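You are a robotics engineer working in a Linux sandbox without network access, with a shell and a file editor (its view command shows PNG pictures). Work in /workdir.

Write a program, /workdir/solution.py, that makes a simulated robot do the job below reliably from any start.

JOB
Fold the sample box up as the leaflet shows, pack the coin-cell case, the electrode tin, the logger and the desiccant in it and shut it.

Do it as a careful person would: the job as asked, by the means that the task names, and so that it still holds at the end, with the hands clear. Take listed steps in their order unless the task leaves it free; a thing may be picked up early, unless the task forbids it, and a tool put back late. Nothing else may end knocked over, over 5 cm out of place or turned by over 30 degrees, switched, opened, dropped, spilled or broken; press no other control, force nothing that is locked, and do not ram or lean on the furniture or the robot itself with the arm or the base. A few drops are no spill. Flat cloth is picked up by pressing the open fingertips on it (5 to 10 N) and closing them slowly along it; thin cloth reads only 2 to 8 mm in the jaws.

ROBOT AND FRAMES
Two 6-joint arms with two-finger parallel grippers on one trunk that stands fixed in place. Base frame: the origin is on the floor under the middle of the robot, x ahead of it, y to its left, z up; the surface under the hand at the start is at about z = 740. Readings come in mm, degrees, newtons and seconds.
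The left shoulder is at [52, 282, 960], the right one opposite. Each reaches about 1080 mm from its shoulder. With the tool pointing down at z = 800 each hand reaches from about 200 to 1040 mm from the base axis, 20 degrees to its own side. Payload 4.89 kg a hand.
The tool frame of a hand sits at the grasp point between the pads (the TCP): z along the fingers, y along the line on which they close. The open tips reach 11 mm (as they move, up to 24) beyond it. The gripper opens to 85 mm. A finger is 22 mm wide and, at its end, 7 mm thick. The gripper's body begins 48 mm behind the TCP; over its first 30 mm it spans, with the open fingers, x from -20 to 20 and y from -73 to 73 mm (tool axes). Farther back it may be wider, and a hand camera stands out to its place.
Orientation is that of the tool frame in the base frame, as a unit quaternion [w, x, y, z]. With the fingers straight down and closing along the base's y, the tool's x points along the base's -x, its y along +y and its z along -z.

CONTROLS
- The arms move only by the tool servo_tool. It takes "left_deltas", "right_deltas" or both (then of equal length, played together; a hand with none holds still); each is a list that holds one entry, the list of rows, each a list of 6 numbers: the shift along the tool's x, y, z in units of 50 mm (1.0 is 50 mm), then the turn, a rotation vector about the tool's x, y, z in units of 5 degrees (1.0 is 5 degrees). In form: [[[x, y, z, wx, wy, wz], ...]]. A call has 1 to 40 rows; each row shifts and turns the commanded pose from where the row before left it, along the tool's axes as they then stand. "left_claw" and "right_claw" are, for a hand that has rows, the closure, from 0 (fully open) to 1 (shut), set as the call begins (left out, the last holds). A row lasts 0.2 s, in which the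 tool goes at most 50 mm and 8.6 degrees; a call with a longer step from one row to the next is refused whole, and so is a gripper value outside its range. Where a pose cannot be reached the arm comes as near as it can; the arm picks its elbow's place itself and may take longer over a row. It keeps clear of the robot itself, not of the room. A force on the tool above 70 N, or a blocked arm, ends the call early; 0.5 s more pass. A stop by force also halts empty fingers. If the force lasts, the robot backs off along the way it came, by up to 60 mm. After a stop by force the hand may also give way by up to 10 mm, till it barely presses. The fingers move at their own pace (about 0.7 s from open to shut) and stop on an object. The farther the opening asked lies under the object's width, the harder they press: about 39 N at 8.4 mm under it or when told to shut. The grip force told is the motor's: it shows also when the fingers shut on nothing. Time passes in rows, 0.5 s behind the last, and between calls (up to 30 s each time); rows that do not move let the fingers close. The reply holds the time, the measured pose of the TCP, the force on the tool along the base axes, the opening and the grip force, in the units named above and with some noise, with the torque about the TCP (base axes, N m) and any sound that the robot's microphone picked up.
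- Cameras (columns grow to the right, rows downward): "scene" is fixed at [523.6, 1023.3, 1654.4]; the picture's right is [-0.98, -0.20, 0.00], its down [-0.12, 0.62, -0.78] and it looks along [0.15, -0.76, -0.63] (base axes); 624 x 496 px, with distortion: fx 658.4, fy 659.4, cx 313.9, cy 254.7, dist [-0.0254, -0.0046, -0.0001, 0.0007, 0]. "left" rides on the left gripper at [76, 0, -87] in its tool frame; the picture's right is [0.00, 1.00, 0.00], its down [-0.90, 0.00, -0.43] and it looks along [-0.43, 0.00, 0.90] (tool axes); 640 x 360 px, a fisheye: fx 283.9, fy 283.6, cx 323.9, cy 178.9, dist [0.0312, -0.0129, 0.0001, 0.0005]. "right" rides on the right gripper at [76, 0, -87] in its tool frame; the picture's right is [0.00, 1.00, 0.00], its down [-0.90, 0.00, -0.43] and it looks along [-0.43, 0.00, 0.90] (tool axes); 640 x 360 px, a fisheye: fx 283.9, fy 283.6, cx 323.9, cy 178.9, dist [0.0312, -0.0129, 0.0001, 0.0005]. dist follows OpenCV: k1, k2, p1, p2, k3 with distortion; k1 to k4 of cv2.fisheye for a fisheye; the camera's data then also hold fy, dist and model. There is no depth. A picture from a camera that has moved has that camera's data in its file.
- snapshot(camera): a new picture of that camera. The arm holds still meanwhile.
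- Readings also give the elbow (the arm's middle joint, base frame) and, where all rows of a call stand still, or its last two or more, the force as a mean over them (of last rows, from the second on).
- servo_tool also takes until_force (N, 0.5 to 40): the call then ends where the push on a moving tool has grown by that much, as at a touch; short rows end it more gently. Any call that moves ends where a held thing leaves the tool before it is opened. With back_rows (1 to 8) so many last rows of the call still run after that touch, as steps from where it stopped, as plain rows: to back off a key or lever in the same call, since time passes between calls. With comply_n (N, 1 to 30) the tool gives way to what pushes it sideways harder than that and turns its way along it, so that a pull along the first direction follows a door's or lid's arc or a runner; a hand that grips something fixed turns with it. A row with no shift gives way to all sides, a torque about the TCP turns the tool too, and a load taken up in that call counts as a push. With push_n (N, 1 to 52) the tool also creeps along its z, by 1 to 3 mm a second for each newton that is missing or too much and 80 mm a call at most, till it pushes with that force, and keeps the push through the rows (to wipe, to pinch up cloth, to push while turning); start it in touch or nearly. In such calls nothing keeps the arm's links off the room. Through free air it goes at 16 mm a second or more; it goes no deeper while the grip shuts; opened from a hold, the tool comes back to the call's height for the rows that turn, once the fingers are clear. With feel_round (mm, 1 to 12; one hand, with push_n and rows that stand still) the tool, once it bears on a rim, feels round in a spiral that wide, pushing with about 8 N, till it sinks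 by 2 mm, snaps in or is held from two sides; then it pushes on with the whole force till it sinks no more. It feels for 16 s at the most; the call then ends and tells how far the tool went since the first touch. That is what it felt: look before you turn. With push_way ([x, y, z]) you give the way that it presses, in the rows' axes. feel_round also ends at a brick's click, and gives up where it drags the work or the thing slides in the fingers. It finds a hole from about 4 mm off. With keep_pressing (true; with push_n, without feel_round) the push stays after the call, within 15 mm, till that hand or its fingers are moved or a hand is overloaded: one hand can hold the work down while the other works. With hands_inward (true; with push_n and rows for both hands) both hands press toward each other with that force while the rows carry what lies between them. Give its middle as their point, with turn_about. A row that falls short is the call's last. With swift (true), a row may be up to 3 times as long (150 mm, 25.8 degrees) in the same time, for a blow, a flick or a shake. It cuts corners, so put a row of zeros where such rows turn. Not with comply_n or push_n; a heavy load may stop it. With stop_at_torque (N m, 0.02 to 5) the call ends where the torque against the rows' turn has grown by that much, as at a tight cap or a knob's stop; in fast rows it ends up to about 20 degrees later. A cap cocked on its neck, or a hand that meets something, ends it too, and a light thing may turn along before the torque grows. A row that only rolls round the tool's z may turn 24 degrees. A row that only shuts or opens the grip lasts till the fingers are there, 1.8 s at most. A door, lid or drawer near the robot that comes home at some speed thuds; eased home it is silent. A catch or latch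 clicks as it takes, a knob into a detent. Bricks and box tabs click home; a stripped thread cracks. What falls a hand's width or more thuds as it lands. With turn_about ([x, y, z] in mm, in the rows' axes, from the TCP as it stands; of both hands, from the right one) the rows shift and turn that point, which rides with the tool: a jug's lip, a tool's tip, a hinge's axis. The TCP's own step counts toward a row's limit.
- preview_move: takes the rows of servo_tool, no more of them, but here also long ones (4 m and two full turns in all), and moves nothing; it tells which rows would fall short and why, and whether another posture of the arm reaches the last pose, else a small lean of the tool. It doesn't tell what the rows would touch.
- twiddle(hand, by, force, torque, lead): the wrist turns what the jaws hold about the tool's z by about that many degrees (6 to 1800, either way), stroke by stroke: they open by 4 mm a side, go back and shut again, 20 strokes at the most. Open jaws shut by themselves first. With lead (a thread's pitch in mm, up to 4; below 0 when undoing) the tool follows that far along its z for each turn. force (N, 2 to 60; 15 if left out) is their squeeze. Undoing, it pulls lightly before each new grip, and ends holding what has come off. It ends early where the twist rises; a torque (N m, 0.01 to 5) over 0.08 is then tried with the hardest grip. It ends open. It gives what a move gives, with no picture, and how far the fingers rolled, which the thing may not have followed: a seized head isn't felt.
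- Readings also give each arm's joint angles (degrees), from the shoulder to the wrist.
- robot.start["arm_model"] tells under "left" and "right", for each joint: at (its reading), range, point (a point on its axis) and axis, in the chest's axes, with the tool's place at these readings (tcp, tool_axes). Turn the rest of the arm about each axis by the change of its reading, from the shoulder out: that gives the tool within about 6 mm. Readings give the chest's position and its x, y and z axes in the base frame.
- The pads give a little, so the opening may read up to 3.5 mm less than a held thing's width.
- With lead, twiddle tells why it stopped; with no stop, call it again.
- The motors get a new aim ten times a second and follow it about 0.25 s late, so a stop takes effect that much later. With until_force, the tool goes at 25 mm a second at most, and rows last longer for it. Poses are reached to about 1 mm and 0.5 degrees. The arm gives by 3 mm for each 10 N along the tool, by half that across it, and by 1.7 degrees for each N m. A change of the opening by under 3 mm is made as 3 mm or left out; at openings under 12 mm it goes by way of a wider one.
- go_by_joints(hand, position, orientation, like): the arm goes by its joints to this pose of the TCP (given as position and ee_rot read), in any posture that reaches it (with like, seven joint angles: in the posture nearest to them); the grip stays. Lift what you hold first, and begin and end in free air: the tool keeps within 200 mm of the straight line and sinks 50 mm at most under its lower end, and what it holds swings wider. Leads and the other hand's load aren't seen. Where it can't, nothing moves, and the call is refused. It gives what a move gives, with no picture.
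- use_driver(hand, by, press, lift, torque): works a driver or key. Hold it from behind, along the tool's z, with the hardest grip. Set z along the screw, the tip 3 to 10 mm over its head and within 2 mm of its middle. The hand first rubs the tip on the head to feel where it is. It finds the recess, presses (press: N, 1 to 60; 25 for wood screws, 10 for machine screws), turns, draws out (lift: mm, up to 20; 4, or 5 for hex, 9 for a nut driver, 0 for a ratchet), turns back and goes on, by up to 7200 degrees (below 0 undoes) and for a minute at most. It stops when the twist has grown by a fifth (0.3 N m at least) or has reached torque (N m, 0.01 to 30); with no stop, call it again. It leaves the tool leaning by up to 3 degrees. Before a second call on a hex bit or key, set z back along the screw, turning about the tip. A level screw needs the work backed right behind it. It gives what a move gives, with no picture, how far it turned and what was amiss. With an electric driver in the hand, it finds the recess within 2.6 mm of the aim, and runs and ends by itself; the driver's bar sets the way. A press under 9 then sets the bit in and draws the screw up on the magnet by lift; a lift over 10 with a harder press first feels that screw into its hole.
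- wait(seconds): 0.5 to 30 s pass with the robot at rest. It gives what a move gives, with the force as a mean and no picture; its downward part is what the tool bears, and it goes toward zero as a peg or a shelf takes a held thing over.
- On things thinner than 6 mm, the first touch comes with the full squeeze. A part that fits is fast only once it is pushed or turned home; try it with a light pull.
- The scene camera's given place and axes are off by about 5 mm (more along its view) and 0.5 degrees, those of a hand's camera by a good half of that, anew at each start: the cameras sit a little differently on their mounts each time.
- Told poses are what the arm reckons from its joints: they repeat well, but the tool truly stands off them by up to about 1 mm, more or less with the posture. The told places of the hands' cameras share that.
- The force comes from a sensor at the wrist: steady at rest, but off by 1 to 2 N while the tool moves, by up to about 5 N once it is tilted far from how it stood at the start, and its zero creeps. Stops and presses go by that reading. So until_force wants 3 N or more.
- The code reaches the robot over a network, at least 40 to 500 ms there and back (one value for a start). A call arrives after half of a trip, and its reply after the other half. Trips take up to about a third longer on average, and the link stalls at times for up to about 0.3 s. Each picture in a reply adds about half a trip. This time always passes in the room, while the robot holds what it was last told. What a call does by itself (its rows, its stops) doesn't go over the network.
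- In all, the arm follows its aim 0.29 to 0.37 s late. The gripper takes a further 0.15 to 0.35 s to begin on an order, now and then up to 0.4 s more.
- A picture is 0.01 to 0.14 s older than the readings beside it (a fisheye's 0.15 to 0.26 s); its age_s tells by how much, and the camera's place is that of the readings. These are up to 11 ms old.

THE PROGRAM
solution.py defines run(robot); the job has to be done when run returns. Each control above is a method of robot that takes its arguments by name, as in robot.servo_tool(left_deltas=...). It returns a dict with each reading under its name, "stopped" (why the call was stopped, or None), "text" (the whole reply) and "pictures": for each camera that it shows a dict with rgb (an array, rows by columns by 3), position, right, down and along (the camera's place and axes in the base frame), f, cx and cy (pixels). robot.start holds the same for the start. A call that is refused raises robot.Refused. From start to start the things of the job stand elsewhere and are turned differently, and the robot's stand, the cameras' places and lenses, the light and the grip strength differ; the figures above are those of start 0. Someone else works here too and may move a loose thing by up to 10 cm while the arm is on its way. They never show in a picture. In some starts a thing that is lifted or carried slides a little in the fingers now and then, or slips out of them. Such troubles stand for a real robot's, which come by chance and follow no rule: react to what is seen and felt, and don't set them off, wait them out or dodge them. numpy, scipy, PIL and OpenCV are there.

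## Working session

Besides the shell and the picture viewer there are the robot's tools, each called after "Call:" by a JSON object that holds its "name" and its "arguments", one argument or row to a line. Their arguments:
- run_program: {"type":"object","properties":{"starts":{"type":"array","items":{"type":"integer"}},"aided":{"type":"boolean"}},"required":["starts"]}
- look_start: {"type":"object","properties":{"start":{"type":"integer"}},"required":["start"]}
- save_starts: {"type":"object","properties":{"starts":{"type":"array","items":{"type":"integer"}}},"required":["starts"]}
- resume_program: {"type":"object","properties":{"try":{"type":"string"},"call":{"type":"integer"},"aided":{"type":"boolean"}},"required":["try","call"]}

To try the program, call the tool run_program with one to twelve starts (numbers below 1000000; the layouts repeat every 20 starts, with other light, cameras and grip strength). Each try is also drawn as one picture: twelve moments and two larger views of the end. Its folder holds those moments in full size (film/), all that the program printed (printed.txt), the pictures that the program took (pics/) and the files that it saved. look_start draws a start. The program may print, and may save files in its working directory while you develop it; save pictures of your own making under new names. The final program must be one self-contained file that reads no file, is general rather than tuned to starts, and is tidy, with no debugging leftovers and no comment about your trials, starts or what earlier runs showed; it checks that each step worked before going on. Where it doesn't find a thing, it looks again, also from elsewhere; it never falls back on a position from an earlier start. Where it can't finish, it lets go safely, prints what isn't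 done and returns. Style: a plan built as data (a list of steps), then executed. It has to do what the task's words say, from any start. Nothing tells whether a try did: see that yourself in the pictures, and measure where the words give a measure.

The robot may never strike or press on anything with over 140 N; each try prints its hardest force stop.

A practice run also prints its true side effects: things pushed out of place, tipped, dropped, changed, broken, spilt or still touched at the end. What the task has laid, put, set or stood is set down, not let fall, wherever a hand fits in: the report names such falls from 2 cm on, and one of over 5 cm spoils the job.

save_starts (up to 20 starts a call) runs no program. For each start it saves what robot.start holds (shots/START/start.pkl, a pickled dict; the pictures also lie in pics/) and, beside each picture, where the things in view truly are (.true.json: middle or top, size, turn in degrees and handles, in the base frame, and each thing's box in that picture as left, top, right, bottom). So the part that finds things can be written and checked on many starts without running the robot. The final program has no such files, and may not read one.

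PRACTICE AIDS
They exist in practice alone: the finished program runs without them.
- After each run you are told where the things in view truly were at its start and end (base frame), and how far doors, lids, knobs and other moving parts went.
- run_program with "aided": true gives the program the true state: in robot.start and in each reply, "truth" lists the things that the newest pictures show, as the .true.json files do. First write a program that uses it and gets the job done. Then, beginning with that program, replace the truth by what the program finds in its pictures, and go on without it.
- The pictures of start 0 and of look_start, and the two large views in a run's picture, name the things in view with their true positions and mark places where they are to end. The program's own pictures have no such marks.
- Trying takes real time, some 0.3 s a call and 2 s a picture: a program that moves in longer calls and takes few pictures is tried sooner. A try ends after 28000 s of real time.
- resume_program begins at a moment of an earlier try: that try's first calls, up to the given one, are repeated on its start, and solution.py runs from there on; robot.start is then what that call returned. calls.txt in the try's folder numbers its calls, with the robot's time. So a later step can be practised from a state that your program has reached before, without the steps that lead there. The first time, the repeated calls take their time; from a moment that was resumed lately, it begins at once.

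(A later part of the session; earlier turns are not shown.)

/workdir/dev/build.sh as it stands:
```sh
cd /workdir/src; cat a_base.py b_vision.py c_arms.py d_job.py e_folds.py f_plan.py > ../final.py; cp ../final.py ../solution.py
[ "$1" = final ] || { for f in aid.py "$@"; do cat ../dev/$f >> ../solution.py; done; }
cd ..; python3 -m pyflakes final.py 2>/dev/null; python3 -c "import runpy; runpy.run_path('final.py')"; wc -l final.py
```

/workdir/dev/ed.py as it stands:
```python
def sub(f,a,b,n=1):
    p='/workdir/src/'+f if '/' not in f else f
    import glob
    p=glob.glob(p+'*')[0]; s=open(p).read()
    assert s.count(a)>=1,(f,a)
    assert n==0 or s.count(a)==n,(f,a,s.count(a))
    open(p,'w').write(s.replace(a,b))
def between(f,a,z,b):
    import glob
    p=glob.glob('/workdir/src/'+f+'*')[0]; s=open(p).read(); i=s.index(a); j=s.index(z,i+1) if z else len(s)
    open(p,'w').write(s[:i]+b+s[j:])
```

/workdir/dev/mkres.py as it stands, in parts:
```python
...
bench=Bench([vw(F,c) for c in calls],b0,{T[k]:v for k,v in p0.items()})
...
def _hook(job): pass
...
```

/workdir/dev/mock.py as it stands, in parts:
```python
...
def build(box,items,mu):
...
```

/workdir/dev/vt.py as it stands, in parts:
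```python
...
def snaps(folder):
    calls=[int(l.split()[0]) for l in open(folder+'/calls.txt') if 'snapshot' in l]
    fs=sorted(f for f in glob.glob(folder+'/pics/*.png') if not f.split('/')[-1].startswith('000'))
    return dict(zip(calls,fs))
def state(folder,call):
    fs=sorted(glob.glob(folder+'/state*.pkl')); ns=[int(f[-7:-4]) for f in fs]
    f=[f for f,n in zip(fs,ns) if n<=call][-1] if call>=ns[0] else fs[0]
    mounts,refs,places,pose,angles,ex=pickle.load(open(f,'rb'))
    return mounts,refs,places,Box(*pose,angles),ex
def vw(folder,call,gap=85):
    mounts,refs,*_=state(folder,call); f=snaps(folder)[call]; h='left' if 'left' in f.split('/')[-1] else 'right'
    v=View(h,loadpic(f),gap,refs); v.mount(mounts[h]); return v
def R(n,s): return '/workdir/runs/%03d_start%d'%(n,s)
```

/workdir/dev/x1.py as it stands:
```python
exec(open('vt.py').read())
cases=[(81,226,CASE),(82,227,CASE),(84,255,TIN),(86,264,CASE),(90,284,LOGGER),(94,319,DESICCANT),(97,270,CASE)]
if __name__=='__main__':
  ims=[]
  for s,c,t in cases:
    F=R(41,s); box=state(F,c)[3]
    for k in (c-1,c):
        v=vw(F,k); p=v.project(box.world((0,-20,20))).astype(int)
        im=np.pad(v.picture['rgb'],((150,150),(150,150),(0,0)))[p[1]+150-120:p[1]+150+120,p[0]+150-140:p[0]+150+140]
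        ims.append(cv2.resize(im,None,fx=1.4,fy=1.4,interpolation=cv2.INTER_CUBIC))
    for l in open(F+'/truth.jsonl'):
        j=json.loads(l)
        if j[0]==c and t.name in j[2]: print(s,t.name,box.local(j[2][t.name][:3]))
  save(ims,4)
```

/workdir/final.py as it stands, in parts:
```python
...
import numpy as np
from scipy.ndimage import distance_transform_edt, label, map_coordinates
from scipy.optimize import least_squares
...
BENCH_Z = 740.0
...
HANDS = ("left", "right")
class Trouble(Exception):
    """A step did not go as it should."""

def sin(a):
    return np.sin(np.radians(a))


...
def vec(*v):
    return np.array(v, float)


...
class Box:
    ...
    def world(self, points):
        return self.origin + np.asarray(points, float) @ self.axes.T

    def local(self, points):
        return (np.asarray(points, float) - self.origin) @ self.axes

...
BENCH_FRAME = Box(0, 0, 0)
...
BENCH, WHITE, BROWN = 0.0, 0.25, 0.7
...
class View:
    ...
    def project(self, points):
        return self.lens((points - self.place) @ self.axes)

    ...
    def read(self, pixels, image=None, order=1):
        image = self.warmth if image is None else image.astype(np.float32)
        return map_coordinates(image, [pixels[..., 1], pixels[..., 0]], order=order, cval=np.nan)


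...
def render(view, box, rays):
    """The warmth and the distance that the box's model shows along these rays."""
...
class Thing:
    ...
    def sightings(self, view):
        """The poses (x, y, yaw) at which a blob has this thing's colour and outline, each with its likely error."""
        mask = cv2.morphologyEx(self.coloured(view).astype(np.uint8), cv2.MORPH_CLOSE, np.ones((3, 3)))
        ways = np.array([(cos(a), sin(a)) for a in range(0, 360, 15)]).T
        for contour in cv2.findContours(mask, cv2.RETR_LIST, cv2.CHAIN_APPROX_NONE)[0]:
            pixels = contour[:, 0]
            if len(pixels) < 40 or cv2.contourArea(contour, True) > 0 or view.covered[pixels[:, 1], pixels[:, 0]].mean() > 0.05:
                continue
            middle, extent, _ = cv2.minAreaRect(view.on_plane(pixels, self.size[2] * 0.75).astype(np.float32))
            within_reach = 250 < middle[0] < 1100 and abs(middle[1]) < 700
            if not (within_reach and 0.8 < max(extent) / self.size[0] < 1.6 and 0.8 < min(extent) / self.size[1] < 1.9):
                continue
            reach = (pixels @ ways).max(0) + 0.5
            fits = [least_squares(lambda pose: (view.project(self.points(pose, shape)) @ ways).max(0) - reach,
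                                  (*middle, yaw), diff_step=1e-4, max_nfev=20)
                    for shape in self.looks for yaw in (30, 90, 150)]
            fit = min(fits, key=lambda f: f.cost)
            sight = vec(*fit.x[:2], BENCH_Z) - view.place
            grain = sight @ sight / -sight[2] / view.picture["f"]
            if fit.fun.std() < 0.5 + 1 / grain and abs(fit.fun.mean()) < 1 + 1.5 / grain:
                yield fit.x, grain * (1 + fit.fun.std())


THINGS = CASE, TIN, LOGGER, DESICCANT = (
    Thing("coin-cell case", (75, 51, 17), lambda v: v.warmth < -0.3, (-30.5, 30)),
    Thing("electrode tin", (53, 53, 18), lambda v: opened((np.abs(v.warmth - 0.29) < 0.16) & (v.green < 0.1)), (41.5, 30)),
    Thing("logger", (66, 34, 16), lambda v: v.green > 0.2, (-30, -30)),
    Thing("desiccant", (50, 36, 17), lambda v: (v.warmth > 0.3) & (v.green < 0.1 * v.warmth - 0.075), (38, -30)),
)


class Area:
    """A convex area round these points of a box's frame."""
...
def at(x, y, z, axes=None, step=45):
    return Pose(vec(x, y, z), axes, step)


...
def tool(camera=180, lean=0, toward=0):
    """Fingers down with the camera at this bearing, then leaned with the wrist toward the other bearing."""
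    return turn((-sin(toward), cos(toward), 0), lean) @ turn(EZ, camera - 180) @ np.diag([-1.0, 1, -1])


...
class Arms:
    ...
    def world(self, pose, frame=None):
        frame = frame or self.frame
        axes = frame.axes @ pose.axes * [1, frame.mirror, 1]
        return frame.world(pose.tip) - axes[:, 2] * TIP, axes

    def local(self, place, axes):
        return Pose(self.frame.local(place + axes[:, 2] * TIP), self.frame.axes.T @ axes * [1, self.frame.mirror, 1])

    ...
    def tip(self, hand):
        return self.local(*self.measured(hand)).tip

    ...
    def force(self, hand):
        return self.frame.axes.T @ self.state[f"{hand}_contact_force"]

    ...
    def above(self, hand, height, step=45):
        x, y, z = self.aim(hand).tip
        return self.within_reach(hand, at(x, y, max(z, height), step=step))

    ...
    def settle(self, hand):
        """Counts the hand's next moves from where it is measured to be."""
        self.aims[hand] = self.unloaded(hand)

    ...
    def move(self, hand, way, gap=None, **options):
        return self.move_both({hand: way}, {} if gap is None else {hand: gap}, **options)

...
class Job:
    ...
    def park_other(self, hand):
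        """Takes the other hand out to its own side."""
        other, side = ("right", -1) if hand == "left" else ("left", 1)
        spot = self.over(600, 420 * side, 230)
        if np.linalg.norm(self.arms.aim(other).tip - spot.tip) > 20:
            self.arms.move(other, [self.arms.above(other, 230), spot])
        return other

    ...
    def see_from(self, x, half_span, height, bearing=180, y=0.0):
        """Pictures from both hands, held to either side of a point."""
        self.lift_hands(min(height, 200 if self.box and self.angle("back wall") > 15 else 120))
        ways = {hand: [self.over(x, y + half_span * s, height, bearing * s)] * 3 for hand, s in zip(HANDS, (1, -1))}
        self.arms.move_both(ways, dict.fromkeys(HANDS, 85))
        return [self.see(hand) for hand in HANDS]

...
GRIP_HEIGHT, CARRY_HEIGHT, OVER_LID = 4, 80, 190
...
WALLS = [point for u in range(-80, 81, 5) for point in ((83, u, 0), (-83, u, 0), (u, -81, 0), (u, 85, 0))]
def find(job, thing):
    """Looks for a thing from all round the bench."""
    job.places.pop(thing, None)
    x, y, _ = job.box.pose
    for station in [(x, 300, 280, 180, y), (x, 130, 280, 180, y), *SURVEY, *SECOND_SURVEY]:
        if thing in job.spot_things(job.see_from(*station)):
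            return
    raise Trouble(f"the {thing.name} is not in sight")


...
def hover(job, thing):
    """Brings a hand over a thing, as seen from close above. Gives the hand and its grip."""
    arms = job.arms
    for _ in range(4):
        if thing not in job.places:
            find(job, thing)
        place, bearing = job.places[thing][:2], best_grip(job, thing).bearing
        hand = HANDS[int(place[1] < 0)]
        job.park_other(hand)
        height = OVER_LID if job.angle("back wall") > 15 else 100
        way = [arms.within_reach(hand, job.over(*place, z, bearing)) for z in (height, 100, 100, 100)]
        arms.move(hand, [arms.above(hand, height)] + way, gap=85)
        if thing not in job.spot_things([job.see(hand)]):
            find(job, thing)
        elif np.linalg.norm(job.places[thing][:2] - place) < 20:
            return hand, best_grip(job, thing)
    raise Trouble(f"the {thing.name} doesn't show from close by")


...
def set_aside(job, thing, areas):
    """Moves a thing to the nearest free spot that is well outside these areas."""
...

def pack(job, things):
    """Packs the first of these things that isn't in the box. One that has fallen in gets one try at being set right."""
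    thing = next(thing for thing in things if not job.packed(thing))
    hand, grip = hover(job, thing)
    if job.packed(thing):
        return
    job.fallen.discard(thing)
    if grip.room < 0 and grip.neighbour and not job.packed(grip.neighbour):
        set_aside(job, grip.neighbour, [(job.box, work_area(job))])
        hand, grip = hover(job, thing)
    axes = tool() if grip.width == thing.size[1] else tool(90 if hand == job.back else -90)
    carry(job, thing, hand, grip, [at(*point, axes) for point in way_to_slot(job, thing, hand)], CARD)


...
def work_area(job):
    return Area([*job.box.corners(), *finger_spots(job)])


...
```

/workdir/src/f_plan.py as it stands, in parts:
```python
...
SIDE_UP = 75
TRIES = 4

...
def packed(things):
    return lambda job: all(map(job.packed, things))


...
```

View /workdir/pics/a.png

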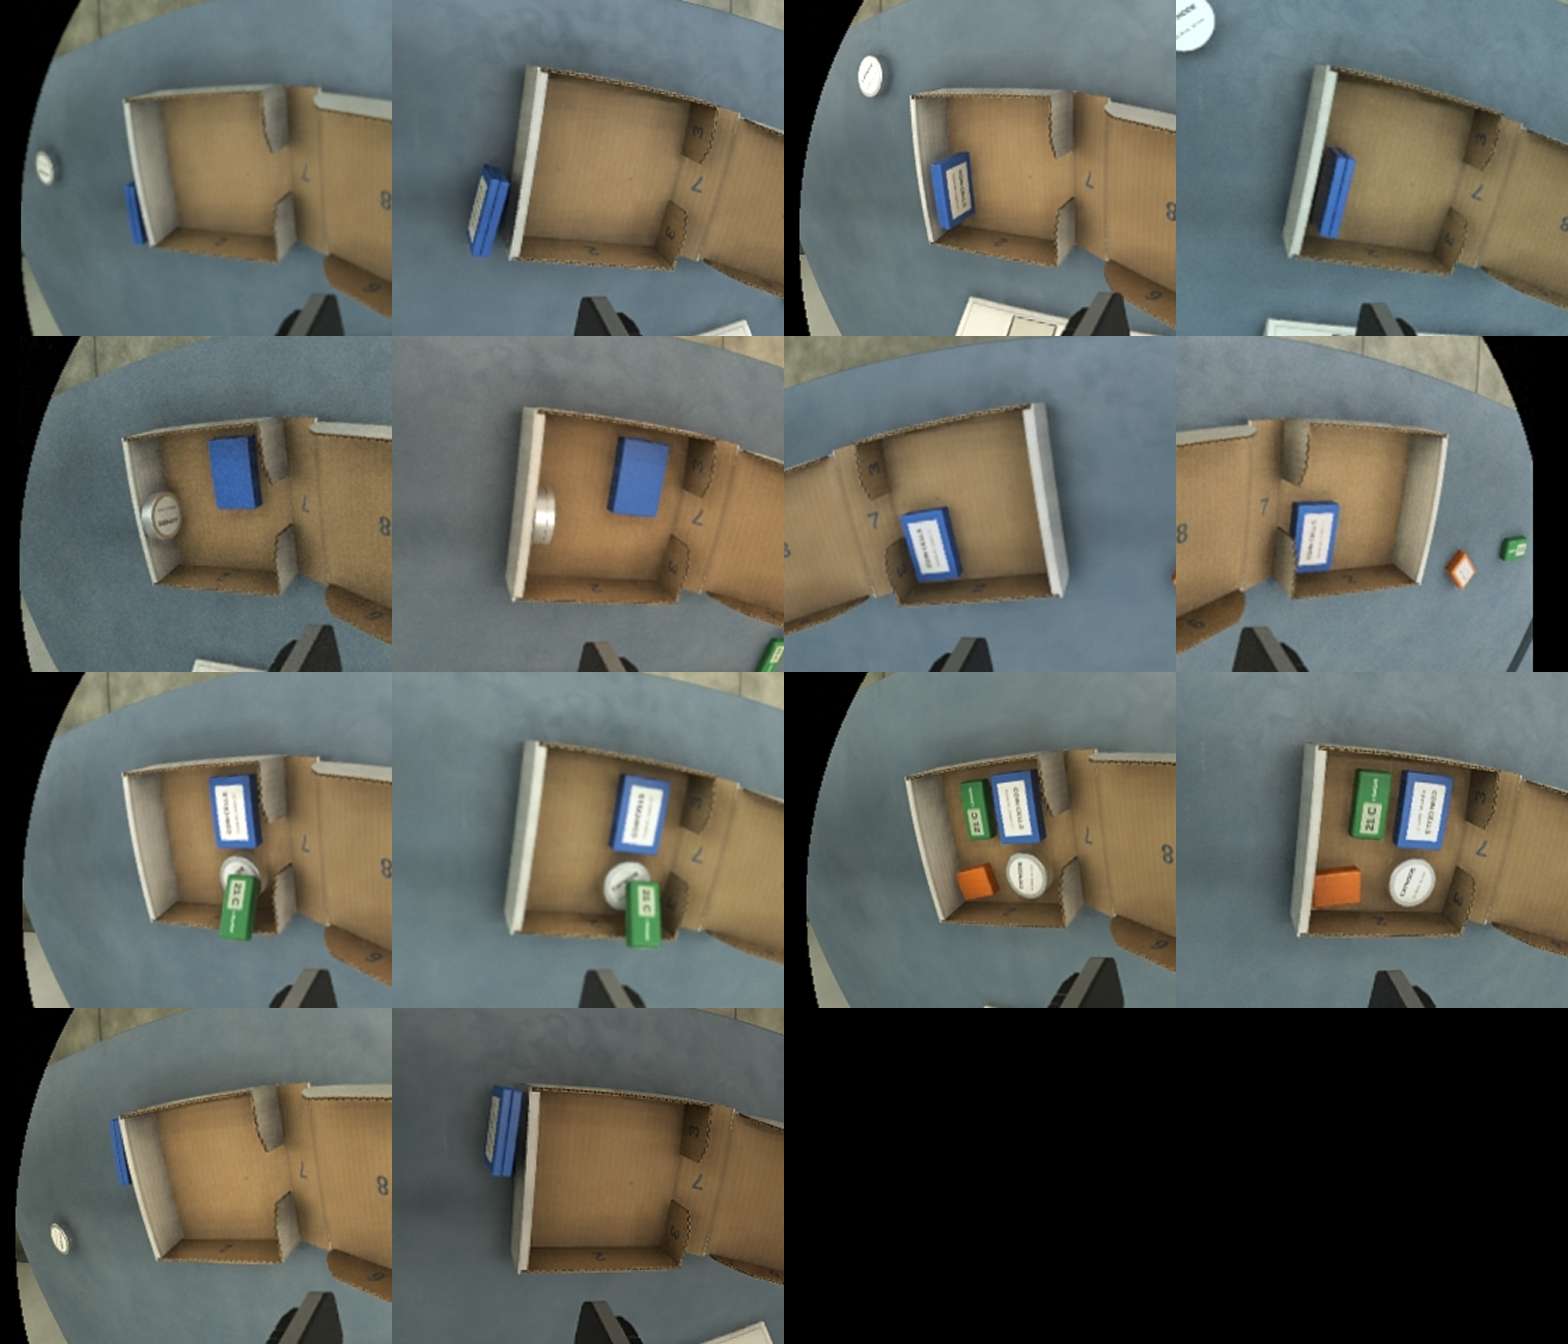

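```bash
cd /workdir/dev; cat > x2.py <<'EOF'
exec(open('x1.py').read().split("if __name__")[0])
from scipy.ndimage import binary_fill_holes
def middle(self, views, box, near, places):
    grid = np.stack(np.mgrid[-120:121:4, -120:121:4, 6:60:4], -1) + vec(*near[:2], BENCH_Z)
    points = grid.reshape(-1,3)
    votes = np.zeros(len(points))
    for view in views:
        sight = points - view.place
        distance = np.linalg.norm(sight, axis=1)
        colour, depth = render(view, box, sight / distance[:, None])
        mask = binary_fill_holes(cv2.morphologyEx(self.coloured(view).astype(np.uint8), cv2.MORPH_CLOSE, np.ones((5, 5))))
        shows = view.read(view.project(points), mask, order=0) > 0
        votes += (depth > distance) * np.where(shows, (colour != WHITE) | (not self.round), -1)
    for o,p in places.items():
        if o is not self:
            votes[(Area(o.points(p)).distance(BENCH_FRAME,points)<3)&(points[:,2]<BENCH_Z+26)]=0
    parts,n = label(votes.reshape(grid.shape[:3]) >= max(2,0.6*len(views)))
    if not n: return None
    cnt=np.bincount(parts.ravel())[1:]
    sel=grid[parts==cnt.argmax()+1]
    return box.local(sel.mean(0)),np.sort(cnt)[::-1][:3],box.local(sel).min(0),box.local(sel).max(0)
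T={t.name:t for t in THINGS}
for s,c,t in cases:
    F=R(41,s); _,_,places,box,_=state(F,c); places={T[k]:v for k,v in places.items()}
    for l in open(F+'/truth.jsonl'):
        j=json.loads(l)
        if j[0]==c and t.name in j[2]: true=np.array(j[2][t.name][:3])
    sn=[k for k in sorted(snaps(F)) if k>=c-1][:7]
    vs=[vw(F,k) for k in sn]
    print(s,t.name,box.local(true),[tuple(box.local(v.place).astype(int).tolist()) for v in vs][:0])
    t0=time.time()
    print('   2:',*middle(t,vs[:2],box,true+(20,-30,0),places) or [None],round(time.time()-t0,1))
    if s in (81,82,84,97):
        print('   4:',*middle(t,vs[:2]+vs[4:6],box,true+(20,-30,0),places) or [None])
        print('   2n:',*middle(t,vs[4:6],box,true+(20,-30,0),places) or [None])
EOF
python3 x2.py
```

```text
81 coin-cell case [  49.41 -114.74   25.  ] []
   2: [  50.21 -112.75   46.97] [394] [   8.32 -126.56   30.  ] [ 90.13 -99.28  58.  ] 0.1
   4: [  50.33 -112.55   42.24] [537] [   8.32 -126.2    14.  ] [ 94.12 -99.28  58.  ]
   2n: [  51.91 -113.2    41.47] [703] [   8.32 -126.2     6.  ] [ 94.47 -98.93  58.  ]
82 coin-cell case [ 25.46 -57.48  28.  ] []
   2: [ 26.51 -58.43  45.36] [370   3   3] [-11.02 -68.03  10.  ] [ 66.46 -47.12  58.  ] 0.2
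   4: [ 25.53 -58.92  46.41] [345   1   1] [-11.02 -68.03  18.  ] [ 66.46 -48.04  58.  ]
   2n: [ 25.24 -59.27  43.49] [495] [-11.02 -68.03   6.  ] [ 66.46 -48.04  58.  ]
84 electrode tin [  9.03 -70.06  29.  ] []
   2: [ 10.42 -61.9   14.96] [104  16  12] [ -7.46 -68.88   6.  ] [ 28.9  -55.26  26.  ] 0.1
   4: [ 11.31 -64.38  17.85] [181   2   2] [ -7.46 -72.67   6.  ] [ 33.1  -55.67  38.  ]
   2n: [ 11.2  -64.82  16.98] [204   8   7] [ -7.46 -72.87   6.  ] [ 33.1  -55.67  38.  ]
86 coin-cell case [35.81 49.34 11.  ] []
   2: [29.23 48.37 22.24] [544   1] [-4.9  22.07  6.  ] [77.19 74.91 54.  ] 0.2
90 logger [59.61 40.51 47.  ] []
   2: [58.35 41.71 43.1 ] [979] [23.28 21.72 10.  ] [99.65 63.57 58.  ] 0.1
94 desiccant [ 51.85 -50.68  11.  ] []
   2: [ 48.96 -46.87  23.25] [1205    2    1] [ 23.58 -72.99   6.  ] [ 76.2  -20.45  58.  ] 0.1
97 coin-cell case [ -45.27 -108.39   25.  ] []
   2: [ -41.54 -108.33   47.99] [338] [ -81.28 -122.41   30.  ] [ -5.27 -98.37  58.  ] 0.1
   4: [ -41.56 -107.88   44.24] [449] [ -81.27 -118.41   18.  ] [ -5.27 -98.37  58.  ]
   2n: [ -41.1  -108.21   44.11] [531] [ -81.27 -118.41   18.  ] [ -5.27 -94.37  58.  ]
```

```bash
cd /workdir; cp -r src /tmp/src_before_draw; python3 - <<'EOF'
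exec(open('/workdir/dev/ed.py').read())
sub('a_','from scipy.ndimage import distance_transform_edt,','from scipy.ndimage import binary_fill_holes, distance_transform_edt,')
sub('a_','''def sin(a):''','''class Unseen(Trouble):
    """A thing is nowhere seen lying flat."""


def sin(a):''')
sub('b_','''                yield fit.x, grain * (1 + fit.fun.std())
''','''                yield fit.x, grain * (1 + fit.fun.std())

    def may_fill(self, view, box, points):
        """Which of these points may lie within the thing, whichever way up it is."""
        mask = cv2.morphologyEx(self.coloured(view).astype(np.uint8), cv2.MORPH_CLOSE, np.ones((5, 5)))
        distance = np.linalg.norm(points - view.place, axis=1)
        colour, depth = render(view, box, (points - view.place) / distance[:, None])
        like_card = (colour == WHITE) & self.round
        return (view.read(view.project(points), binary_fill_holes(mask), order=0) > 0) & (depth > distance) & ~like_card
''')
sub('d_','''raise Trouble(f"the {thing.name} is not in sight")''','''raise Unseen(f"the {thing.name} is not in sight")''')
sub('d_','''    raise Trouble(f"the {thing.name} doesn't show from close by")''','''    job.places.pop(thing, None)
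    raise Unseen(f"the {thing.name} doesn't show from close by")''')
between('d_','def pack(job, things):','    axes = tool() if grip.width','''def locate_fallen(job, thing):
    """The point of the box's floor plane under a thing that lies in or near the box, whichever way up."""
    x, y, _ = job.box.pose
    views = job.see_from(x - 25, 130, 280, y=y)
    grid = np.stack(np.mgrid[-180:181:4, -180:181:4, 6:60:4], -1)
    points = job.box.world(grid.reshape(-1, 3))
    filled = np.all([job.bench.room(points) > 0] + [thing.may_fill(view, job.box, points) for view in views], axis=0)
    for other, place in job.places.items():
        if other is not thing:
            filled &= (Area(other.points(place)).distance(BENCH_FRAME, points) > 3) | (points[:, 2] > BENCH_Z + 30)
    parts = label(filled.reshape(grid.shape[:3]))[0]
    if filled.sum() < 40:
        raise Unseen(f"the {thing.name} is not in sight")
    return grid[parts == np.bincount(parts[parts > 0]).argmax()].mean(0) * (1, 1, 0)


def draw_clear(job, thing):
    """Presses on a thing that stands on its edge or lies too near a wall, and draws it to where it lies flat and free."""
    arms, middle = job.arms, locate_fallen(job, thing)
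    wall = min(WALLS, key=lambda point: np.linalg.norm(middle - point))
    room = np.linalg.norm(middle - wall)
    away = (middle - wall) / room
    way, inside = [wall + away * max(room, 14)], away @ wall < 0
    if not (inside and thing in job.places):
        way += list(np.linspace(way[-1], way[-1] + 45 * away, 4)[1:])
    if inside:
        way += list(np.linspace(way[-1], (*thing.slot, 0), 5)[1:])
    hand = HANDS[int(job.box.world(middle)[1] < 0)]
    job.park_other(hand)
    job.places.pop(thing, None)
    arms.move(hand, [arms.above(hand, OVER_LID), at(*way[0][:2], OVER_LID, tool())] + [at(*way[0][:2], 85)] * 2, gap=0)
    arms.settle(hand)
    for here, there in zip(way, way[1:]):
        if arms.force(hand)[2] < 4 and not arms.move(hand, [at(*here[:2], 13, step=4)], touch=4):
            break
        arms.move(hand, [at(*there[:2], arms.tip(hand)[2] + (arms.force(hand)[2] - 7) / arms.STIFFNESS, step=4)])
    arms.move(hand, [arms.above(hand, 110, step=20)], gap=20)


def pack(job, things):
    """Packs the first of these things that isn't in the box. One that has fallen in gets one try at being set right."""
    thing = next(thing for thing in things if not job.packed(thing))
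    try:
        hand, grip = hover(job, thing)
    except Unseen:
        return draw_clear(job, thing)
    job.fallen.discard(thing)
    if grip.room < 0 and grip.neighbour and not job.packed(grip.neighbour):
        set_aside(job, grip.neighbour, [(job.box, work_area(job))])
        hand, grip = hover(job, thing)
    elif grip.room < -3:
        return draw_clear(job, thing)
''')
sub('f_','TRIES = 4','TRIES = 5')
EOF
cat > dev/rescase.sh <<'EOF'
# rescase.sh RUN START CALL THING [LAST]
cd /workdir; python3 dev/mkres.py $1 $2 $3 "pack the $4" "${5:-pack the $4}"
echo "def _hook(job): job.fallen={t for t in THINGS if t.name=='$4'}" >> dev/res.py
bash dev/build.sh res.py
EOF
bash dev/rescase.sh 41 82 227 "coin-cell case"
```

```text
1401 final.py
```

Call:
{"name": "resume_program", "arguments": {
  "try": "041_start82",
  "call": 227,
  "aided": true
}}

```text
start 82: the program ran to its end; ended at 578 s after 95 calls; force stops 0; side effects: none; picture: runs/043_start82/film.png
truly, at the start (base frame, mm): sample box middle [685.0, 109.0, 741.0], turned -25.0 degrees; coin-cell case middle [772.0, -305.0, 748.0], turned 34.0 degrees; sample box inside top [685.0, 110.0, 743.0], turned -25.0 degrees; electrode tin middle [544.0, -214.0, 749.0], turned 123.0 degrees; logger middle [576.0, 376.0, 748.0], turned 26.0 degrees; desiccant middle [536.0, 483.0, 748.0], turned -28.0 degrees; sample box inner wall middle [611.0, -47.0, 741.0], turned to -0.0 degrees (shut 90.0, open 0.0); sample box wall top middle [623.0, -21.0, 741.0], turned to -0.0 degrees (shut 90.0, open 0.0); sample box front wall middle [636.0, 5.0, 741.0], turned to -0.0 degrees (shut 90.0, open 0.0); sample box right front ear middle [735.0, -42.0, 741.0], turned to -0.0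 degrees (shut 90.0, open 0.0); sample box left lid wing middle [692.0, 357.0, 741.0], turned to 0.0 degrees (shut 90.0, open 0.0); sample box left front ear middle [537.0, 52.0, 741.0], turned to -0.0 degrees (shut 90.0, open 0.0); sample box lid middle [780.0, 312.0, 741.0], turned to 0.0 degrees (shut 90.0, open 0.0); sample box left back ear middle [634.0, 259.0, 741.0], turned to 0.0 degrees (shut 90.0, open 0.0); sample box lid flap middle [825.0, 406.0, 741.0], turned to 0.0 degrees (shut 90.0, open 0.0); sample box back wall middle [734.0, 213.0, 741.0], turned to -0.0 degrees (shut 90.0, open 0.0)
truly, at the end (base frame, mm): sample box middle [679.0, -20.0, 741.0], turned -8.0 degrees; coin-cell case middle [651.0, 14.0, 751.0], turned -8.0 degrees; sample box inside top [679.0, -18.0, 743.0], turned -8.0 degrees; electrode tin middle [544.0, -214.0, 749.0], turned 123.0 degrees; logger middle [576.0, 376.0, 748.0], turned 26.0 degrees; desiccant middle [536.0, 483.0, 748.0], turned -28.0 degrees; sample box lid flap middle [719.0, 262.0, 868.0], turned to 48.4 degrees (shut 90.0, open 0.0); sample box left lid wing middle [629.0, 190.0, 826.0], turned to 91.7 degrees (shut 90.0, open 0.0); sample box lid middle [708.0, 185.0, 807.0], turned to -0.8 degrees (shut 90.0, open 0.0); sample box wall top middle [667.0, -105.0, 793.0], turned to 85.7 degrees (shut 90.0, open 0.0); sample box right lid wing middle [784.0, 167.0, 826.0], turned to 95.1 degrees (shut 90.0, open 0.0); sample box front wall middle [666.0, -109.0, 767.0], turned to 89.5 degrees (shut 90.0, open 0.0); sample box inner wall middle [667.0, -101.0, 768.0], turned to 93.5 degrees (shut 90.0, open 0.0); sample box right side middle [762.0, -32.0, 767.0], turned to 89.5 degrees (shut 90.0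, open 0.0); sample box left side middle [595.0, -8.0, 767.0], turned to 89.0 degrees (shut 90.0, open 0.0); sample box left back ear middle [636.0, 73.0, 767.0], turned to 88.8 degrees (shut 90.0, open 0.0)
truly, parts that move: sample box inner wall turns from 90 (shut) to 0 (open) degrees: -0 at the start, -0 to 108.7 on the way, 93.5 at the end; sample box wall top turns from 90 (shut) to 0 (open) degrees: -0 at the start, -0 to 97.7 on the way, 85.7 at the end; sample box front wall turns from 90 (shut) to 0 (open) degrees: -0 at the start, -0 to 90.6 on the way, 89.5 at the end; sample box right front ear turns from 90 (shut) to 0 (open) degrees: -0 at the start, -50.9 to 150.7 on the way, 89.6 at the end; sample box left lid wing turns from 90 (shut) to 0 (open) degrees: 0 at the start, 0 to 158.6 on the way, 91.7 at the end; sample box left front ear turns from 90 (shut) to 0 (open) degrees: -0 at the start, -31.6 to 153.6 on the way, 89.6 at the end; sample box lid turns from 90 (shut) to 0 (open) degrees: 0 at the start, -0.8 to 5.7 on the way, -0.8 at the end; sample box left back ear turns from 90 (shut) to 0 (open) degrees: 0 at the start, -31.5 to 157.9 on the way, 88.8 at the end
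pack the coin-cell case: stopped in row 5 (left hand): the held thing left the tool; the commanded pose is now the measured one
left []
```

```bash
cd /workdir; cat > dev/rl.sh <<'EOF'
d=$(ls -d /workdir/runs/* | tail -1); echo $d
grep -v -E "park_other|hover:|carry:|set_down:|pick_up:" $d/log.txt | sed -E 's/(FWG|NWG|flap|FBE|NBE|BW|IW|WT|FW|NFE|FFE|NS|FS|lid)=-?[0-9]+ //g' | cut -c1-200; cat $d/printed.txt
EOF
bash dev/rl.sh; bash dev/rescase.sh 41 84 255 "electrode tin"
```

```text
/workdir/runs/043_start82
  look 232 t452 [677.5 -20.2  -8. ] q0.79  | true box[1.5 0.4] y-0 
     things off  no-coi
STEP pack the coin-cell case 232
   m278 draw_clear:931 |r [ 24.6 -58.4  84.7] e[-0.5  1.2 -0.3] F[-1.1  1.   1.2] g0 box[1.5 0.4] y-0 
   ! 279 stopped in row 10 (right hand): the force on the tool changed by as much as was asked; the commanded pose now 
   m279 draw_clear:934 |r [ 24.6 -59.2  53.9] e[0. 0. 0.] F[-0.9  1.1  2.5] g0 box[1.5 0.4] y-0 
   m280 draw_clear:936 |r [ 25.2 -43.7  54.7] e[0.1 0.9 2.5] F[-2.7  0.5  5.6] g0 box[1.5 0.4] y-0 
   m281 draw_clear:936 |r [ 25.1 -29.   54.5] e[-0.1  0.6  0.3] F[-0.9  0.6  1.3] g0 box[1.5 0.4] y-0 
   ! 282 stopped in row 11 (right hand): the force on the tool changed by as much as was asked; the commanded pose now 
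   m282 draw_clear:934 |r [ 25.5 -29.1  20. ] e[0. 0. 0.] F[-0.5  0.9  2.1] g0 box[1.5 0.4] y-0 
   m283 draw_clear:936 |r [ 25.3 -15.4  19.9] e[ 0.1 -0.9  1.7] F[-0.9 -1.3  6.4] g0 box[1.5 0.4] y-0 
   m284 draw_clear:936 |r [11.  -4.2 20. ] e[-0.3 -0.8  0.3] F[0.2 0.4 5.1] g0 box[1.5 0.4] y-0 
   m285 draw_clear:936 |r [-3.1  7.2 19.9] e[-0.5 -0.5  0.6] F[ 0.4 -0.4  3.5] g0 box[1.5 0.4] y-0 
   ! 286 stopped in row 2 (right hand): the force on the tool changed by as much as was asked; the commanded pose now l
   m286 draw_clear:934 |r [-3.2  7.3 19.9] e[0. 0. 0.] F[0.1 0.3 1.9] g0 box[1.5 0.4] y-0 
   m287 draw_clear:936 |r [-15.6  18.2  19.7] e[ 0.9 -0.6  1.7] F[ 1.  -0.5  6.2] g0 box[1.5 0.4] y-0 
   m288 draw_clear:936 |r [-30.2  29.2  19.9] e[ 0.3 -0.8  0.5] F[ 0.9 -0.3  4.4] g0 box[1.5 0.4] y-0 
   m289 draw_clear:937 |r [-30.5  29.9 109.4] e[ 0.  -0.1 -0.6] F[-1.   0.8  1.6] g20 box[1.5 0.4] y-0 
  look 294 t530 [677.3 -20.   -7.9] q0.79  | true box[1.7 0.2] y-0 
STEP pack the coin-cell case 294
   ! 301 stopped in row 5 (left hand): the held thing left the tool; the commanded pose is now the measured one
  TROUBLE 301 Trouble('stopped in row 5 (left hand): the held thing left the tool; the commanded pose is now the measured one')
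  look 306 t551 [677.5 -20.1  -7.9] q0.78  | true box[1.5 0.3] y-0 
STEP pack the coin-cell case 306
  look 322 t578 [677.5 -20.   -7.9] q0.80  | true box[1.5 0.2] y-0 
END 577.8
pack the coin-cell case: stopped in row 5 (left hand): the held thing left the tool; the commanded pose is now the measured one
left []
1401 final.py
```

Call:
{"name": "resume_program", "arguments": {
  "try": "041_start84",
  "call": 255
}}

```text
start 84: the program ran to its end; ended at 602 s after 105 calls; force stops 0; side effects: none; picture: runs/044_start84/film.png
truly, at the start (base frame, mm): sample box middle [641.0, -41.0, 741.0], turned 9.0 degrees; coin-cell case middle [770.0, -436.0, 748.0], turned 49.0 degrees; sample box inside top [640.0, -39.0, 743.0], turned 9.0 degrees; electrode tin middle [626.0, -336.0, 749.0], turned -100.0 degrees; logger middle [909.0, 290.0, 748.0], turned -4.0 degrees; desiccant middle [749.0, 380.0, 748.0], turned 81.0 degrees; sample box left lid wing middle [508.0, 169.0, 741.0], turned to 0.0 degrees (shut 90.0, open 0.0); sample box lid flap middle [591.0, 285.0, 741.0], turned to 0.0 degrees (shut 90.0, open 0.0); sample box lid middle [607.0, 181.0, 741.0], turned to 0.0 degrees (shut 90.0, open 0.0); sample box left front ear middle [550.0, -171.0, 741.0], turned to -0.0 degrees (shut 90.0, open 0.0); sample box left back ear middle [515.0, 56.0, 741.0], turned to 0.0 degrees (shut 90.0, open 0.0); sample box inner wall middle [667.0, -211.0, 741.0], turned to -0.0 degrees (shut 90.0, open 0.0); sample box right lid wing middle [704.0, 199.0, 741.0], turned to 0.0 degrees (shut 90.0, open 0.0); sample box back wall middle [623.0, 73.0, 741.0], turned to -0.0 degrees (shut 90.0, open 0.0); sample box wall top middle [662.0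, -183.0, 741.0], turned to -0.0 degrees (shut 90.0, open 0.0); sample box front wall middle [658.0, -154.0, 741.0], turned to -0.0 degrees (shut 90.0, open 0.0)
truly, at the end (base frame, mm): sample box middle [690.0, -44.0, 741.0], turned -3.0 degrees; coin-cell case middle [662.0, -11.0, 751.0], turned 16.0 degrees; sample box inside top [691.0, -42.0, 743.0], turned -3.0 degrees; electrode tin middle [733.0, -15.0, 752.0], turned 100.0 degrees; logger middle [909.0, 290.0, 748.0], turned -4.0 degrees; desiccant middle [749.0, 380.0, 748.0], turned 81.0 degrees; sample box lid flap middle [705.0, 237.0, 874.0], turned to 47.3 degrees (shut 90.0, open 0.0); sample box left lid wing middle [622.0, 158.0, 830.0], turned to 92.6 degrees (shut 90.0, open 0.0); sample box lid middle [701.0, 161.0, 811.0], turned to -0.5 degrees (shut 90.0, open 0.0); sample box right lid wing middle [778.0, 150.0, 830.0], turned to 96.0 degrees (shut 90.0, open 0.0); sample box wall top middle [686.0, -130.0, 793.0], turned to 88.9 degrees (shut 90.0, open 0.0); sample box front wall middle [686.0, -133.0, 767.0], turned to 89.4 degrees (shut 90.0, open 0.0); sample box inner wall middle [686.0, -126.0, 767.0], turned to 90.3 degrees (shut 90.0, open 0.0); sample box left side middle [606.0, -39.0, 767.0], turned to 89.8 degrees (shut 90.0, open 0.0); sample box right side middle [774.0, -48.0, 767.0], turned to 89.9 degrees (shut 90.0, open 0.0); sample box back wall middle [696.0, 67.0, 755.0], turned to 31.2 degrees (shut 90.0, open 0.0)
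truly, parts that move: sample box left lid wing turns from 90 (shut) to 0 (open) degrees: 0 at the start, 0 to 160 on the way, 92.6 at the end; sample box lid flap turns from 90 (shut) to 0 (open) degrees: 0 at the start, 0 to 107.5 on the way, 47.3 at the end; sample box lid turns from 90 (shut) to 0 (open) degrees: 0 at the start, -0.5 to 4.8 on the way, -0.5 at the end; sample box left front ear turns from 90 (shut) to 0 (open) degrees: -0 at the start, -61.4 to 153.3 on the way, 89.6 at the end; sample box left back ear turns from 90 (shut) to 0 (open) degrees: 0 at the start, -61.3 to 154 on the way, 86.5 at the end; sample box inner wall turns from 90 (shut) to 0 (open) degrees: -0 at the start, -0 to 109.5 on the way, 90.3 at the end; sample box right lid wing turns from 90 (shut) to 0 (open) degrees: 0 at the start, 0 to 165.4 on the way, 96 at the end; sample box back wall turns from 90 (shut) to 0 (open) degrees: -0 at the start, -0.1 to 84.4 on the way, 31.2 at the end
left []
```

```bash
cd /workdir; bash dev/rl.sh | cut -c1-120; bash dev/rescase.sh 41 90 284 "logger"
```

```text
/workdir/runs/044_start84
  look 260 t472 [690.6 -44.9  -2.9] q0.94  | true 
     things off  no-ele
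STEP pack the electrode tin 260
   m306 draw_clear:931 |r [ 11.4 -63.6  84.8] e[-0.3  1.  -0.2] F[ 0.9 -0.3 -0.3] g0 
   ! 307 stopped in row 10 (right hand): the force on the tool changed by as much as was asked; the commanded pose now 
   m307 draw_clear:934 |r [ 12.  -63.9  55.4] e[0. 0. 0.] F[0.6 0.2 0. ] g0 
   m308 draw_clear:936 |r [ 12.7 -50.   54.8] e[-0.6 -0.3  2. ] F[-0.3  0.6  5.5] g0 
   m309 draw_clear:936 |r [ 14.8 -35.9  53.7] e[-0.1 -1.1 -0.5] F[ 0.9 -0.1 -0.1] g0 
   ! 310 stopped in row 11 (right hand): the force on the tool changed by as much as was asked; the commanded pose now 
   m310 draw_clear:934 |r [ 14.6 -35.8  21.1] e[0. 0. 0.] F[ 0.6 -0.1  0.8] g0 
   m311 draw_clear:936 |r [ 16.6 -19.4  21. ] e[0.2 0.5 2.2] F[ 0.2 -1.9  3.7] g0 
   ! 312 stopped in row 2 (right hand): the force on the tool changed by as much as was asked; the commanded pose now l
   m312 draw_clear:934 |r [ 16.3 -19.1  21.1] e[0. 0. 0.] F[ 0.5 -0.3 -0.2] g0 
   m313 draw_clear:936 |r [23.3 -8.5 20.9] e[ 0.6 -1.1  2.5] F[-0.7 -3.2  6. ] g0 
   m314 draw_clear:936 |r [29.6  4.4 21.1] e[ 0.7 -0.7  0.6] F[ 0.2 -1.9  2.5] g0 
   ! 315 stopped in row 2 (right hand): the force on the tool changed by as much as was asked; the commanded pose now l
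   m315 draw_clear:934 |r [29.8  4.6 21.1] e[0. 0. 0.] F[0.5 0.  1. ] g0 
   m316 draw_clear:936 |r [34.7 17.1 21. ] e[-0.5 -0.5  2.1] F[-0.7 -2.9  6.5] g0 
   m317 draw_clear:936 |r [41.4 29.9 21.1] e[-0.1 -0.1  0.3] F[-0.1 -1.9  2.4] g0 
   m318 draw_clear:937 |r [ 41.2  29.7 110.2] e[-0.3 -0.3  0.2] F[ 0.3 -0.1 -1. ] g20 
  look 323 t546 [691.3 -44.5  -2.8] q0.95  | true 
STEP pack the electrode tin 323
   m332 draw_clear:931 |l [-36.6  43.9  85.4] e[ 0.4 -0.2  0.4] F[ 0.7 -0.4 -0.1] g0 
   ! 333 stopped in row 19 (left hand): the force on the tool changed by as much as was asked; the commanded pose now l
   m333 draw_clear:934 |l [-36.5  43.9  19.6] e[0. 0. 0.] F[0.8 0.2 1.4] g0 
   m334 draw_clear:936 |l [-35.8  41.1  19.4] e[-0.4  0.5  1.9] F[-0.2  2.2  4.6] g0 
   m335 draw_clear:936 |l [-34.6  36.9  19.5] e[-0.8 -0.1  1. ] F[0.7 1.3 2.5] g0 
   ! 336 stopped in row 2 (left hand): the force on the tool changed by as much as was asked; the commanded pose now li
   m336 draw_clear:934 |l [-34.8  36.9  19.6] e[0. 0. 0.] F[0.7 0.4 1.3] g0 
   m337 draw_clear:936 |l [-31.2  33.3  19.3] e[ 1.  -0.3  1.8] F[-0.9  2.   5.2] g0 
   m338 draw_clear:936 |l [-29.7  29.7  19.5] e[ 0.8 -0.3  0.9] F[-0.4  1.2  3. ] g0 
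   m339 draw_clear:937 |l [-30.2  29.5 110. ] e[ 0.3 -0.5  0. ] F[ 0.1 -0.1 -0.5] g20 
  look 344 t577 [690.9 -44.2  -2.9] q0.97  | true 
STEP pack the electrode tin 344
  look 360 t602 [691.1 -45.   -2.8] q0.96  | true 
END 601.5
left []
1401 final.py
```

Call:
{"name": "resume_program", "arguments": {
  "try": "041_start90",
  "call": 284
}}

```text
start 90: the program ran to its end; ended at 712 s after 128 calls; force stops 0; side effects: sb tin was dropped, not set down; coin-cell case was let fall 5 cm into its place; electrode tin was let fall 6 cm into its place; logger was let fall 3 cm into its place; picture: runs/045_start90/film.png
truly, at the start (base frame, mm): sample box middle [585.0, 16.0, 741.0], turned 45.0 degrees; coin-cell case middle [730.0, -367.0, 748.0], turned -123.0 degrees; sample box inside top [584.0, 17.0, 743.0], turned 45.0 degrees; electrode tin middle [463.0, -385.0, 749.0], turned 99.0 degrees; logger middle [859.0, 340.0, 748.0], turned -36.0 degrees; desiccant middle [615.0, 362.0, 748.0], turned -148.0 degrees; sample box right back ear middle [582.0, 174.0, 741.0], turned to 0.0 degrees (shut 90.0, open 0.0); sample box right lid wing middle [495.0, 247.0, 741.0], turned to 0.0 degrees (shut 90.0, open 0.0); sample box lid middle [427.0, 175.0, 741.0], turned to -0.0 degrees (shut 90.0, open 0.0); sample box back wall middle [504.0, 97.0, 741.0], turned to -0.0 degrees (shut 90.0, open 0.0); sample box right side middle [663.0, 93.0, 741.0], turned to -0.0 degrees (shut 90.0, open 0.0); sample box lid flap middle [353.0, 249.0, 741.0], turned to -0.0 degrees (shut 90.0, open 0.0); sample box left front ear middle [588.0, -143.0, 741.0], turned to -0.0 degrees (shut 90.0, open 0.0); sample box left lid wing middle [354.0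, 107.0, 741.0], turned to 0.0 degrees (shut 90.0, open 0.0); sample box left back ear middle [427.0, 19.0, 741.0], turned to 0.0 degrees (shut 90.0, open 0.0); sample box right front ear middle [744.0, 11.0, 741.0], turned to -0.0 degrees (shut 90.0, open 0.0)
truly, at the end (base frame, mm): sample box middle [586.0, -62.0, 741.0], turned -3.0 degrees; coin-cell case middle [555.0, -29.0, 751.0], turned 177.0 degrees; sample box inside top [586.0, -61.0, 743.0], turned -3.0 degrees; electrode tin middle [594.0, -97.0, 752.0], turned 128.0 degrees; logger middle [632.0, -16.0, 751.0], turned 0.0 degrees; desiccant middle [615.0, 362.0, 748.0], turned -148.0 degrees; sample box lid flap middle [601.0, 227.0, 860.0], turned to 50.8 degrees (shut 90.0, open 0.0); sample box left lid wing middle [518.0, 146.0, 822.0], turned to 92.8 degrees (shut 90.0, open 0.0); sample box lid middle [597.0, 147.0, 803.0], turned to -1.1 degrees (shut 90.0, open 0.0); sample box right lid wing middle [674.0, 137.0, 822.0], turned to 96.4 degrees (shut 90.0, open 0.0); sample box wall top middle [581.0, -148.0, 793.0], turned to 89.7 degrees (shut 90.0, open 0.0); sample box front wall middle [581.0, -151.0, 767.0], turned to 89.4 degrees (shut 90.0, open 0.0); sample box inner wall middle [581.0, -144.0, 767.0], turned to 89.5 degrees (shut 90.0, open 0.0); sample box left side middle [502.0, -58.0, 767.0], turned to 89.9 degrees (shut 90.0, open 0.0); sample box back wall middle [592.0, 49.0, 753.0], turned to 27.5 degrees (shut 90.0, open 0.0); sample box right side middle [669.0, -67.0, 767.0], turned to 91.2 degrees (shut 90.0, open 0.0)
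truly, parts that move: sample box right back ear turns from 90 (shut) to 0 (open) degrees: 0 at the start, -71.4 to 156.4 on the way, 86.9 at the end; sample box right lid wing turns from 90 (shut) to 0 (open) degrees: 0 at the start, 0 to 166.2 on the way, 96.4 at the end; sample box lid turns from 90 (shut) to 0 (open) degrees: -0 at the start, -1.1 to 0.7 on the way, -1.1 at the end; sample box back wall turns from 90 (shut) to 0 (open) degrees: -0 at the start, -0.1 to 83.2 on the way, 27.5 at the end; sample box right side turns from 90 (shut) to 0 (open) degrees: -0 at the start, -0 to 158.8 on the way, 91.2 at the end; sample box lid flap turns from 90 (shut) to 0 (open) degrees: -0 at the start, -0 to 107.4 on the way, 50.8 at the end; sample box left front ear turns from 90 (shut) to 0 (open) degrees: -0 at the start, -58.8 to 153.6 on the way, 89.6 at the end; sample box left lid wing turns from 90 (shut) to 0 (open) degrees: 0 at the start, 0 to 160.6 on the way, 92.8 at the end
pack the logger: the fingers met something beside the logger
pack the logger: the fingers met something beside the logger
pack the logger: the fingers met something beside the logger
left ['pack the logger']
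```

```bash
cd /workdir; bash dev/rl.sh | cut -c1-120; bash dev/rescase.sh 41 81 226 "coin-cell case"
```

```text
/workdir/runs/045_start90
  look 289 t538 [584.8 -63.   -4. ] q0.95  | true 
     things off  no-log
STEP pack the logger 289
   m347 draw_clear:931 |r [62.6 41.9 83.9] e[-0.  -0.2 -1.1] F[-0.2  0.6 -0.1] g0 
   ! 348 stopped in row 7 (right hand): the force on the tool changed by as much as was asked; the commanded pose now l
   m348 draw_clear:934 |r [62.5 41.6 65.6] e[0. 0. 0.] F[-0.8  0.4  0.2] g0 
   m349 draw_clear:936 |r [47.6 43.5 63.1] e[-0.1 -0.1  0. ] F[ 0.6  0.5 -0.4] g0 
   ! 350 stopped in row 4 (right hand): the force on the tool changed by as much as was asked; the commanded pose now l
   m350 draw_clear:934 |r [47.4 43.1 55.1] e[0. 0. 0.] F[-0.7 -0.2  0.3] g0 
   m351 draw_clear:936 |r [33.1 45.6 53. ] e[0.4 0.4 0.4] F[-0.2 -0.1 -0.1] g0 
   ! 352 stopped in row 4 (right hand): the force on the tool changed by as much as was asked; the commanded pose now l
   m352 draw_clear:934 |r [32.8 45.6 44.8] e[0. 0. 0.] F[-0.2  0.1  0.4] g0 
   m353 draw_clear:936 |r [16.9 47.  42.3] e[-0.9  0.4 -0.1] F[ 0.1  0.3 -0.3] g0 
   ! 354 stopped in row 8 (right hand): the force on the tool changed by as much as was asked; the commanded pose now l
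   m354 draw_clear:934 |r [18.  46.6 20.9] e[0. 0. 0.] F[0.5 0.3 0.5] g0 
   m355 draw_clear:936 |r [ 6.2 27.8 20.8] e[0.3 0.3 2.3] F[0.4 2.2 3.8] g0 
   ! 356 stopped in row 2 (right hand): the force on the tool changed by as much as was asked; the commanded pose now l
   m356 draw_clear:934 |r [ 5.9 27.7 20.8] e[0. 0. 0.] F[-0.1  0.6  0.8] g0 
   m357 draw_clear:936 |r [-5.7  8.9 20.9] e[0.4 0.5 2.4] F[0.4 3.6 5.7] g0 
   m358 draw_clear:936 |r [-18.3 -10.5  20.9] e[-0.3  0.3  0.5] F[0.4 1.7 1.8] g0 
   ! 359 stopped in row 2 (right hand): the force on the tool changed by as much as was asked; the commanded pose now l
   m359 draw_clear:934 |r [-18.5 -10.7  20.9] e[0. 0. 0.] F[-0.2  1.2 -0.5] g0 
   m360 draw_clear:936 |r [-29.6 -29.4  20.2] e[0.4 0.6 2.1] F[-1.3  2.6  4.9] g0 
   m361 draw_clear:937 |r [-29.5 -30.8 109.7] e[ 0.5 -0.8 -0.3] F[ 0.1 -0.1 -0.3] g20 
  look 366 t641 [584.5 -63.7  -3.9] q0.90  | true 
STEP pack the logger 366
  look 382 t667 [584.4 -63.4  -3.9] q0.93  | true 
STEP pack the logger 382
   ! 387 stopped in row 8 (right hand): the force on the tool changed by as much as was asked; the commanded pose now l
  TROUBLE 387 Trouble('the fingers met something beside the logger')
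  look 392 t681 [583.8 -64.3  -3.8] q0.72  | true 
STEP pack the logger 392
   ! 397 stopped in row 7 (right hand): the force on the tool changed by as much as was asked; the commanded pose now l
  TROUBLE 397 Trouble('the fingers met something beside the logger')
  look 402 t696 [584.2 -64.   -3.8] q0.70  | true 
STEP pack the logger 402
   ! 407 stopped in row 13 (right hand): the force on the tool changed by as much as was asked; the commanded pose now 
  TROUBLE 407 Trouble('the fingers met something beside the logger')
  look 412 t712 [585.7 -62.3  -2.8] q0.68  | true 
END 712.2
pack the logger: the fingers met something beside the logger
pack the logger: the fingers met something beside the logger
pack the logger: the fingers met something beside the logger
left ['pack the logger']
1401 final.py
```

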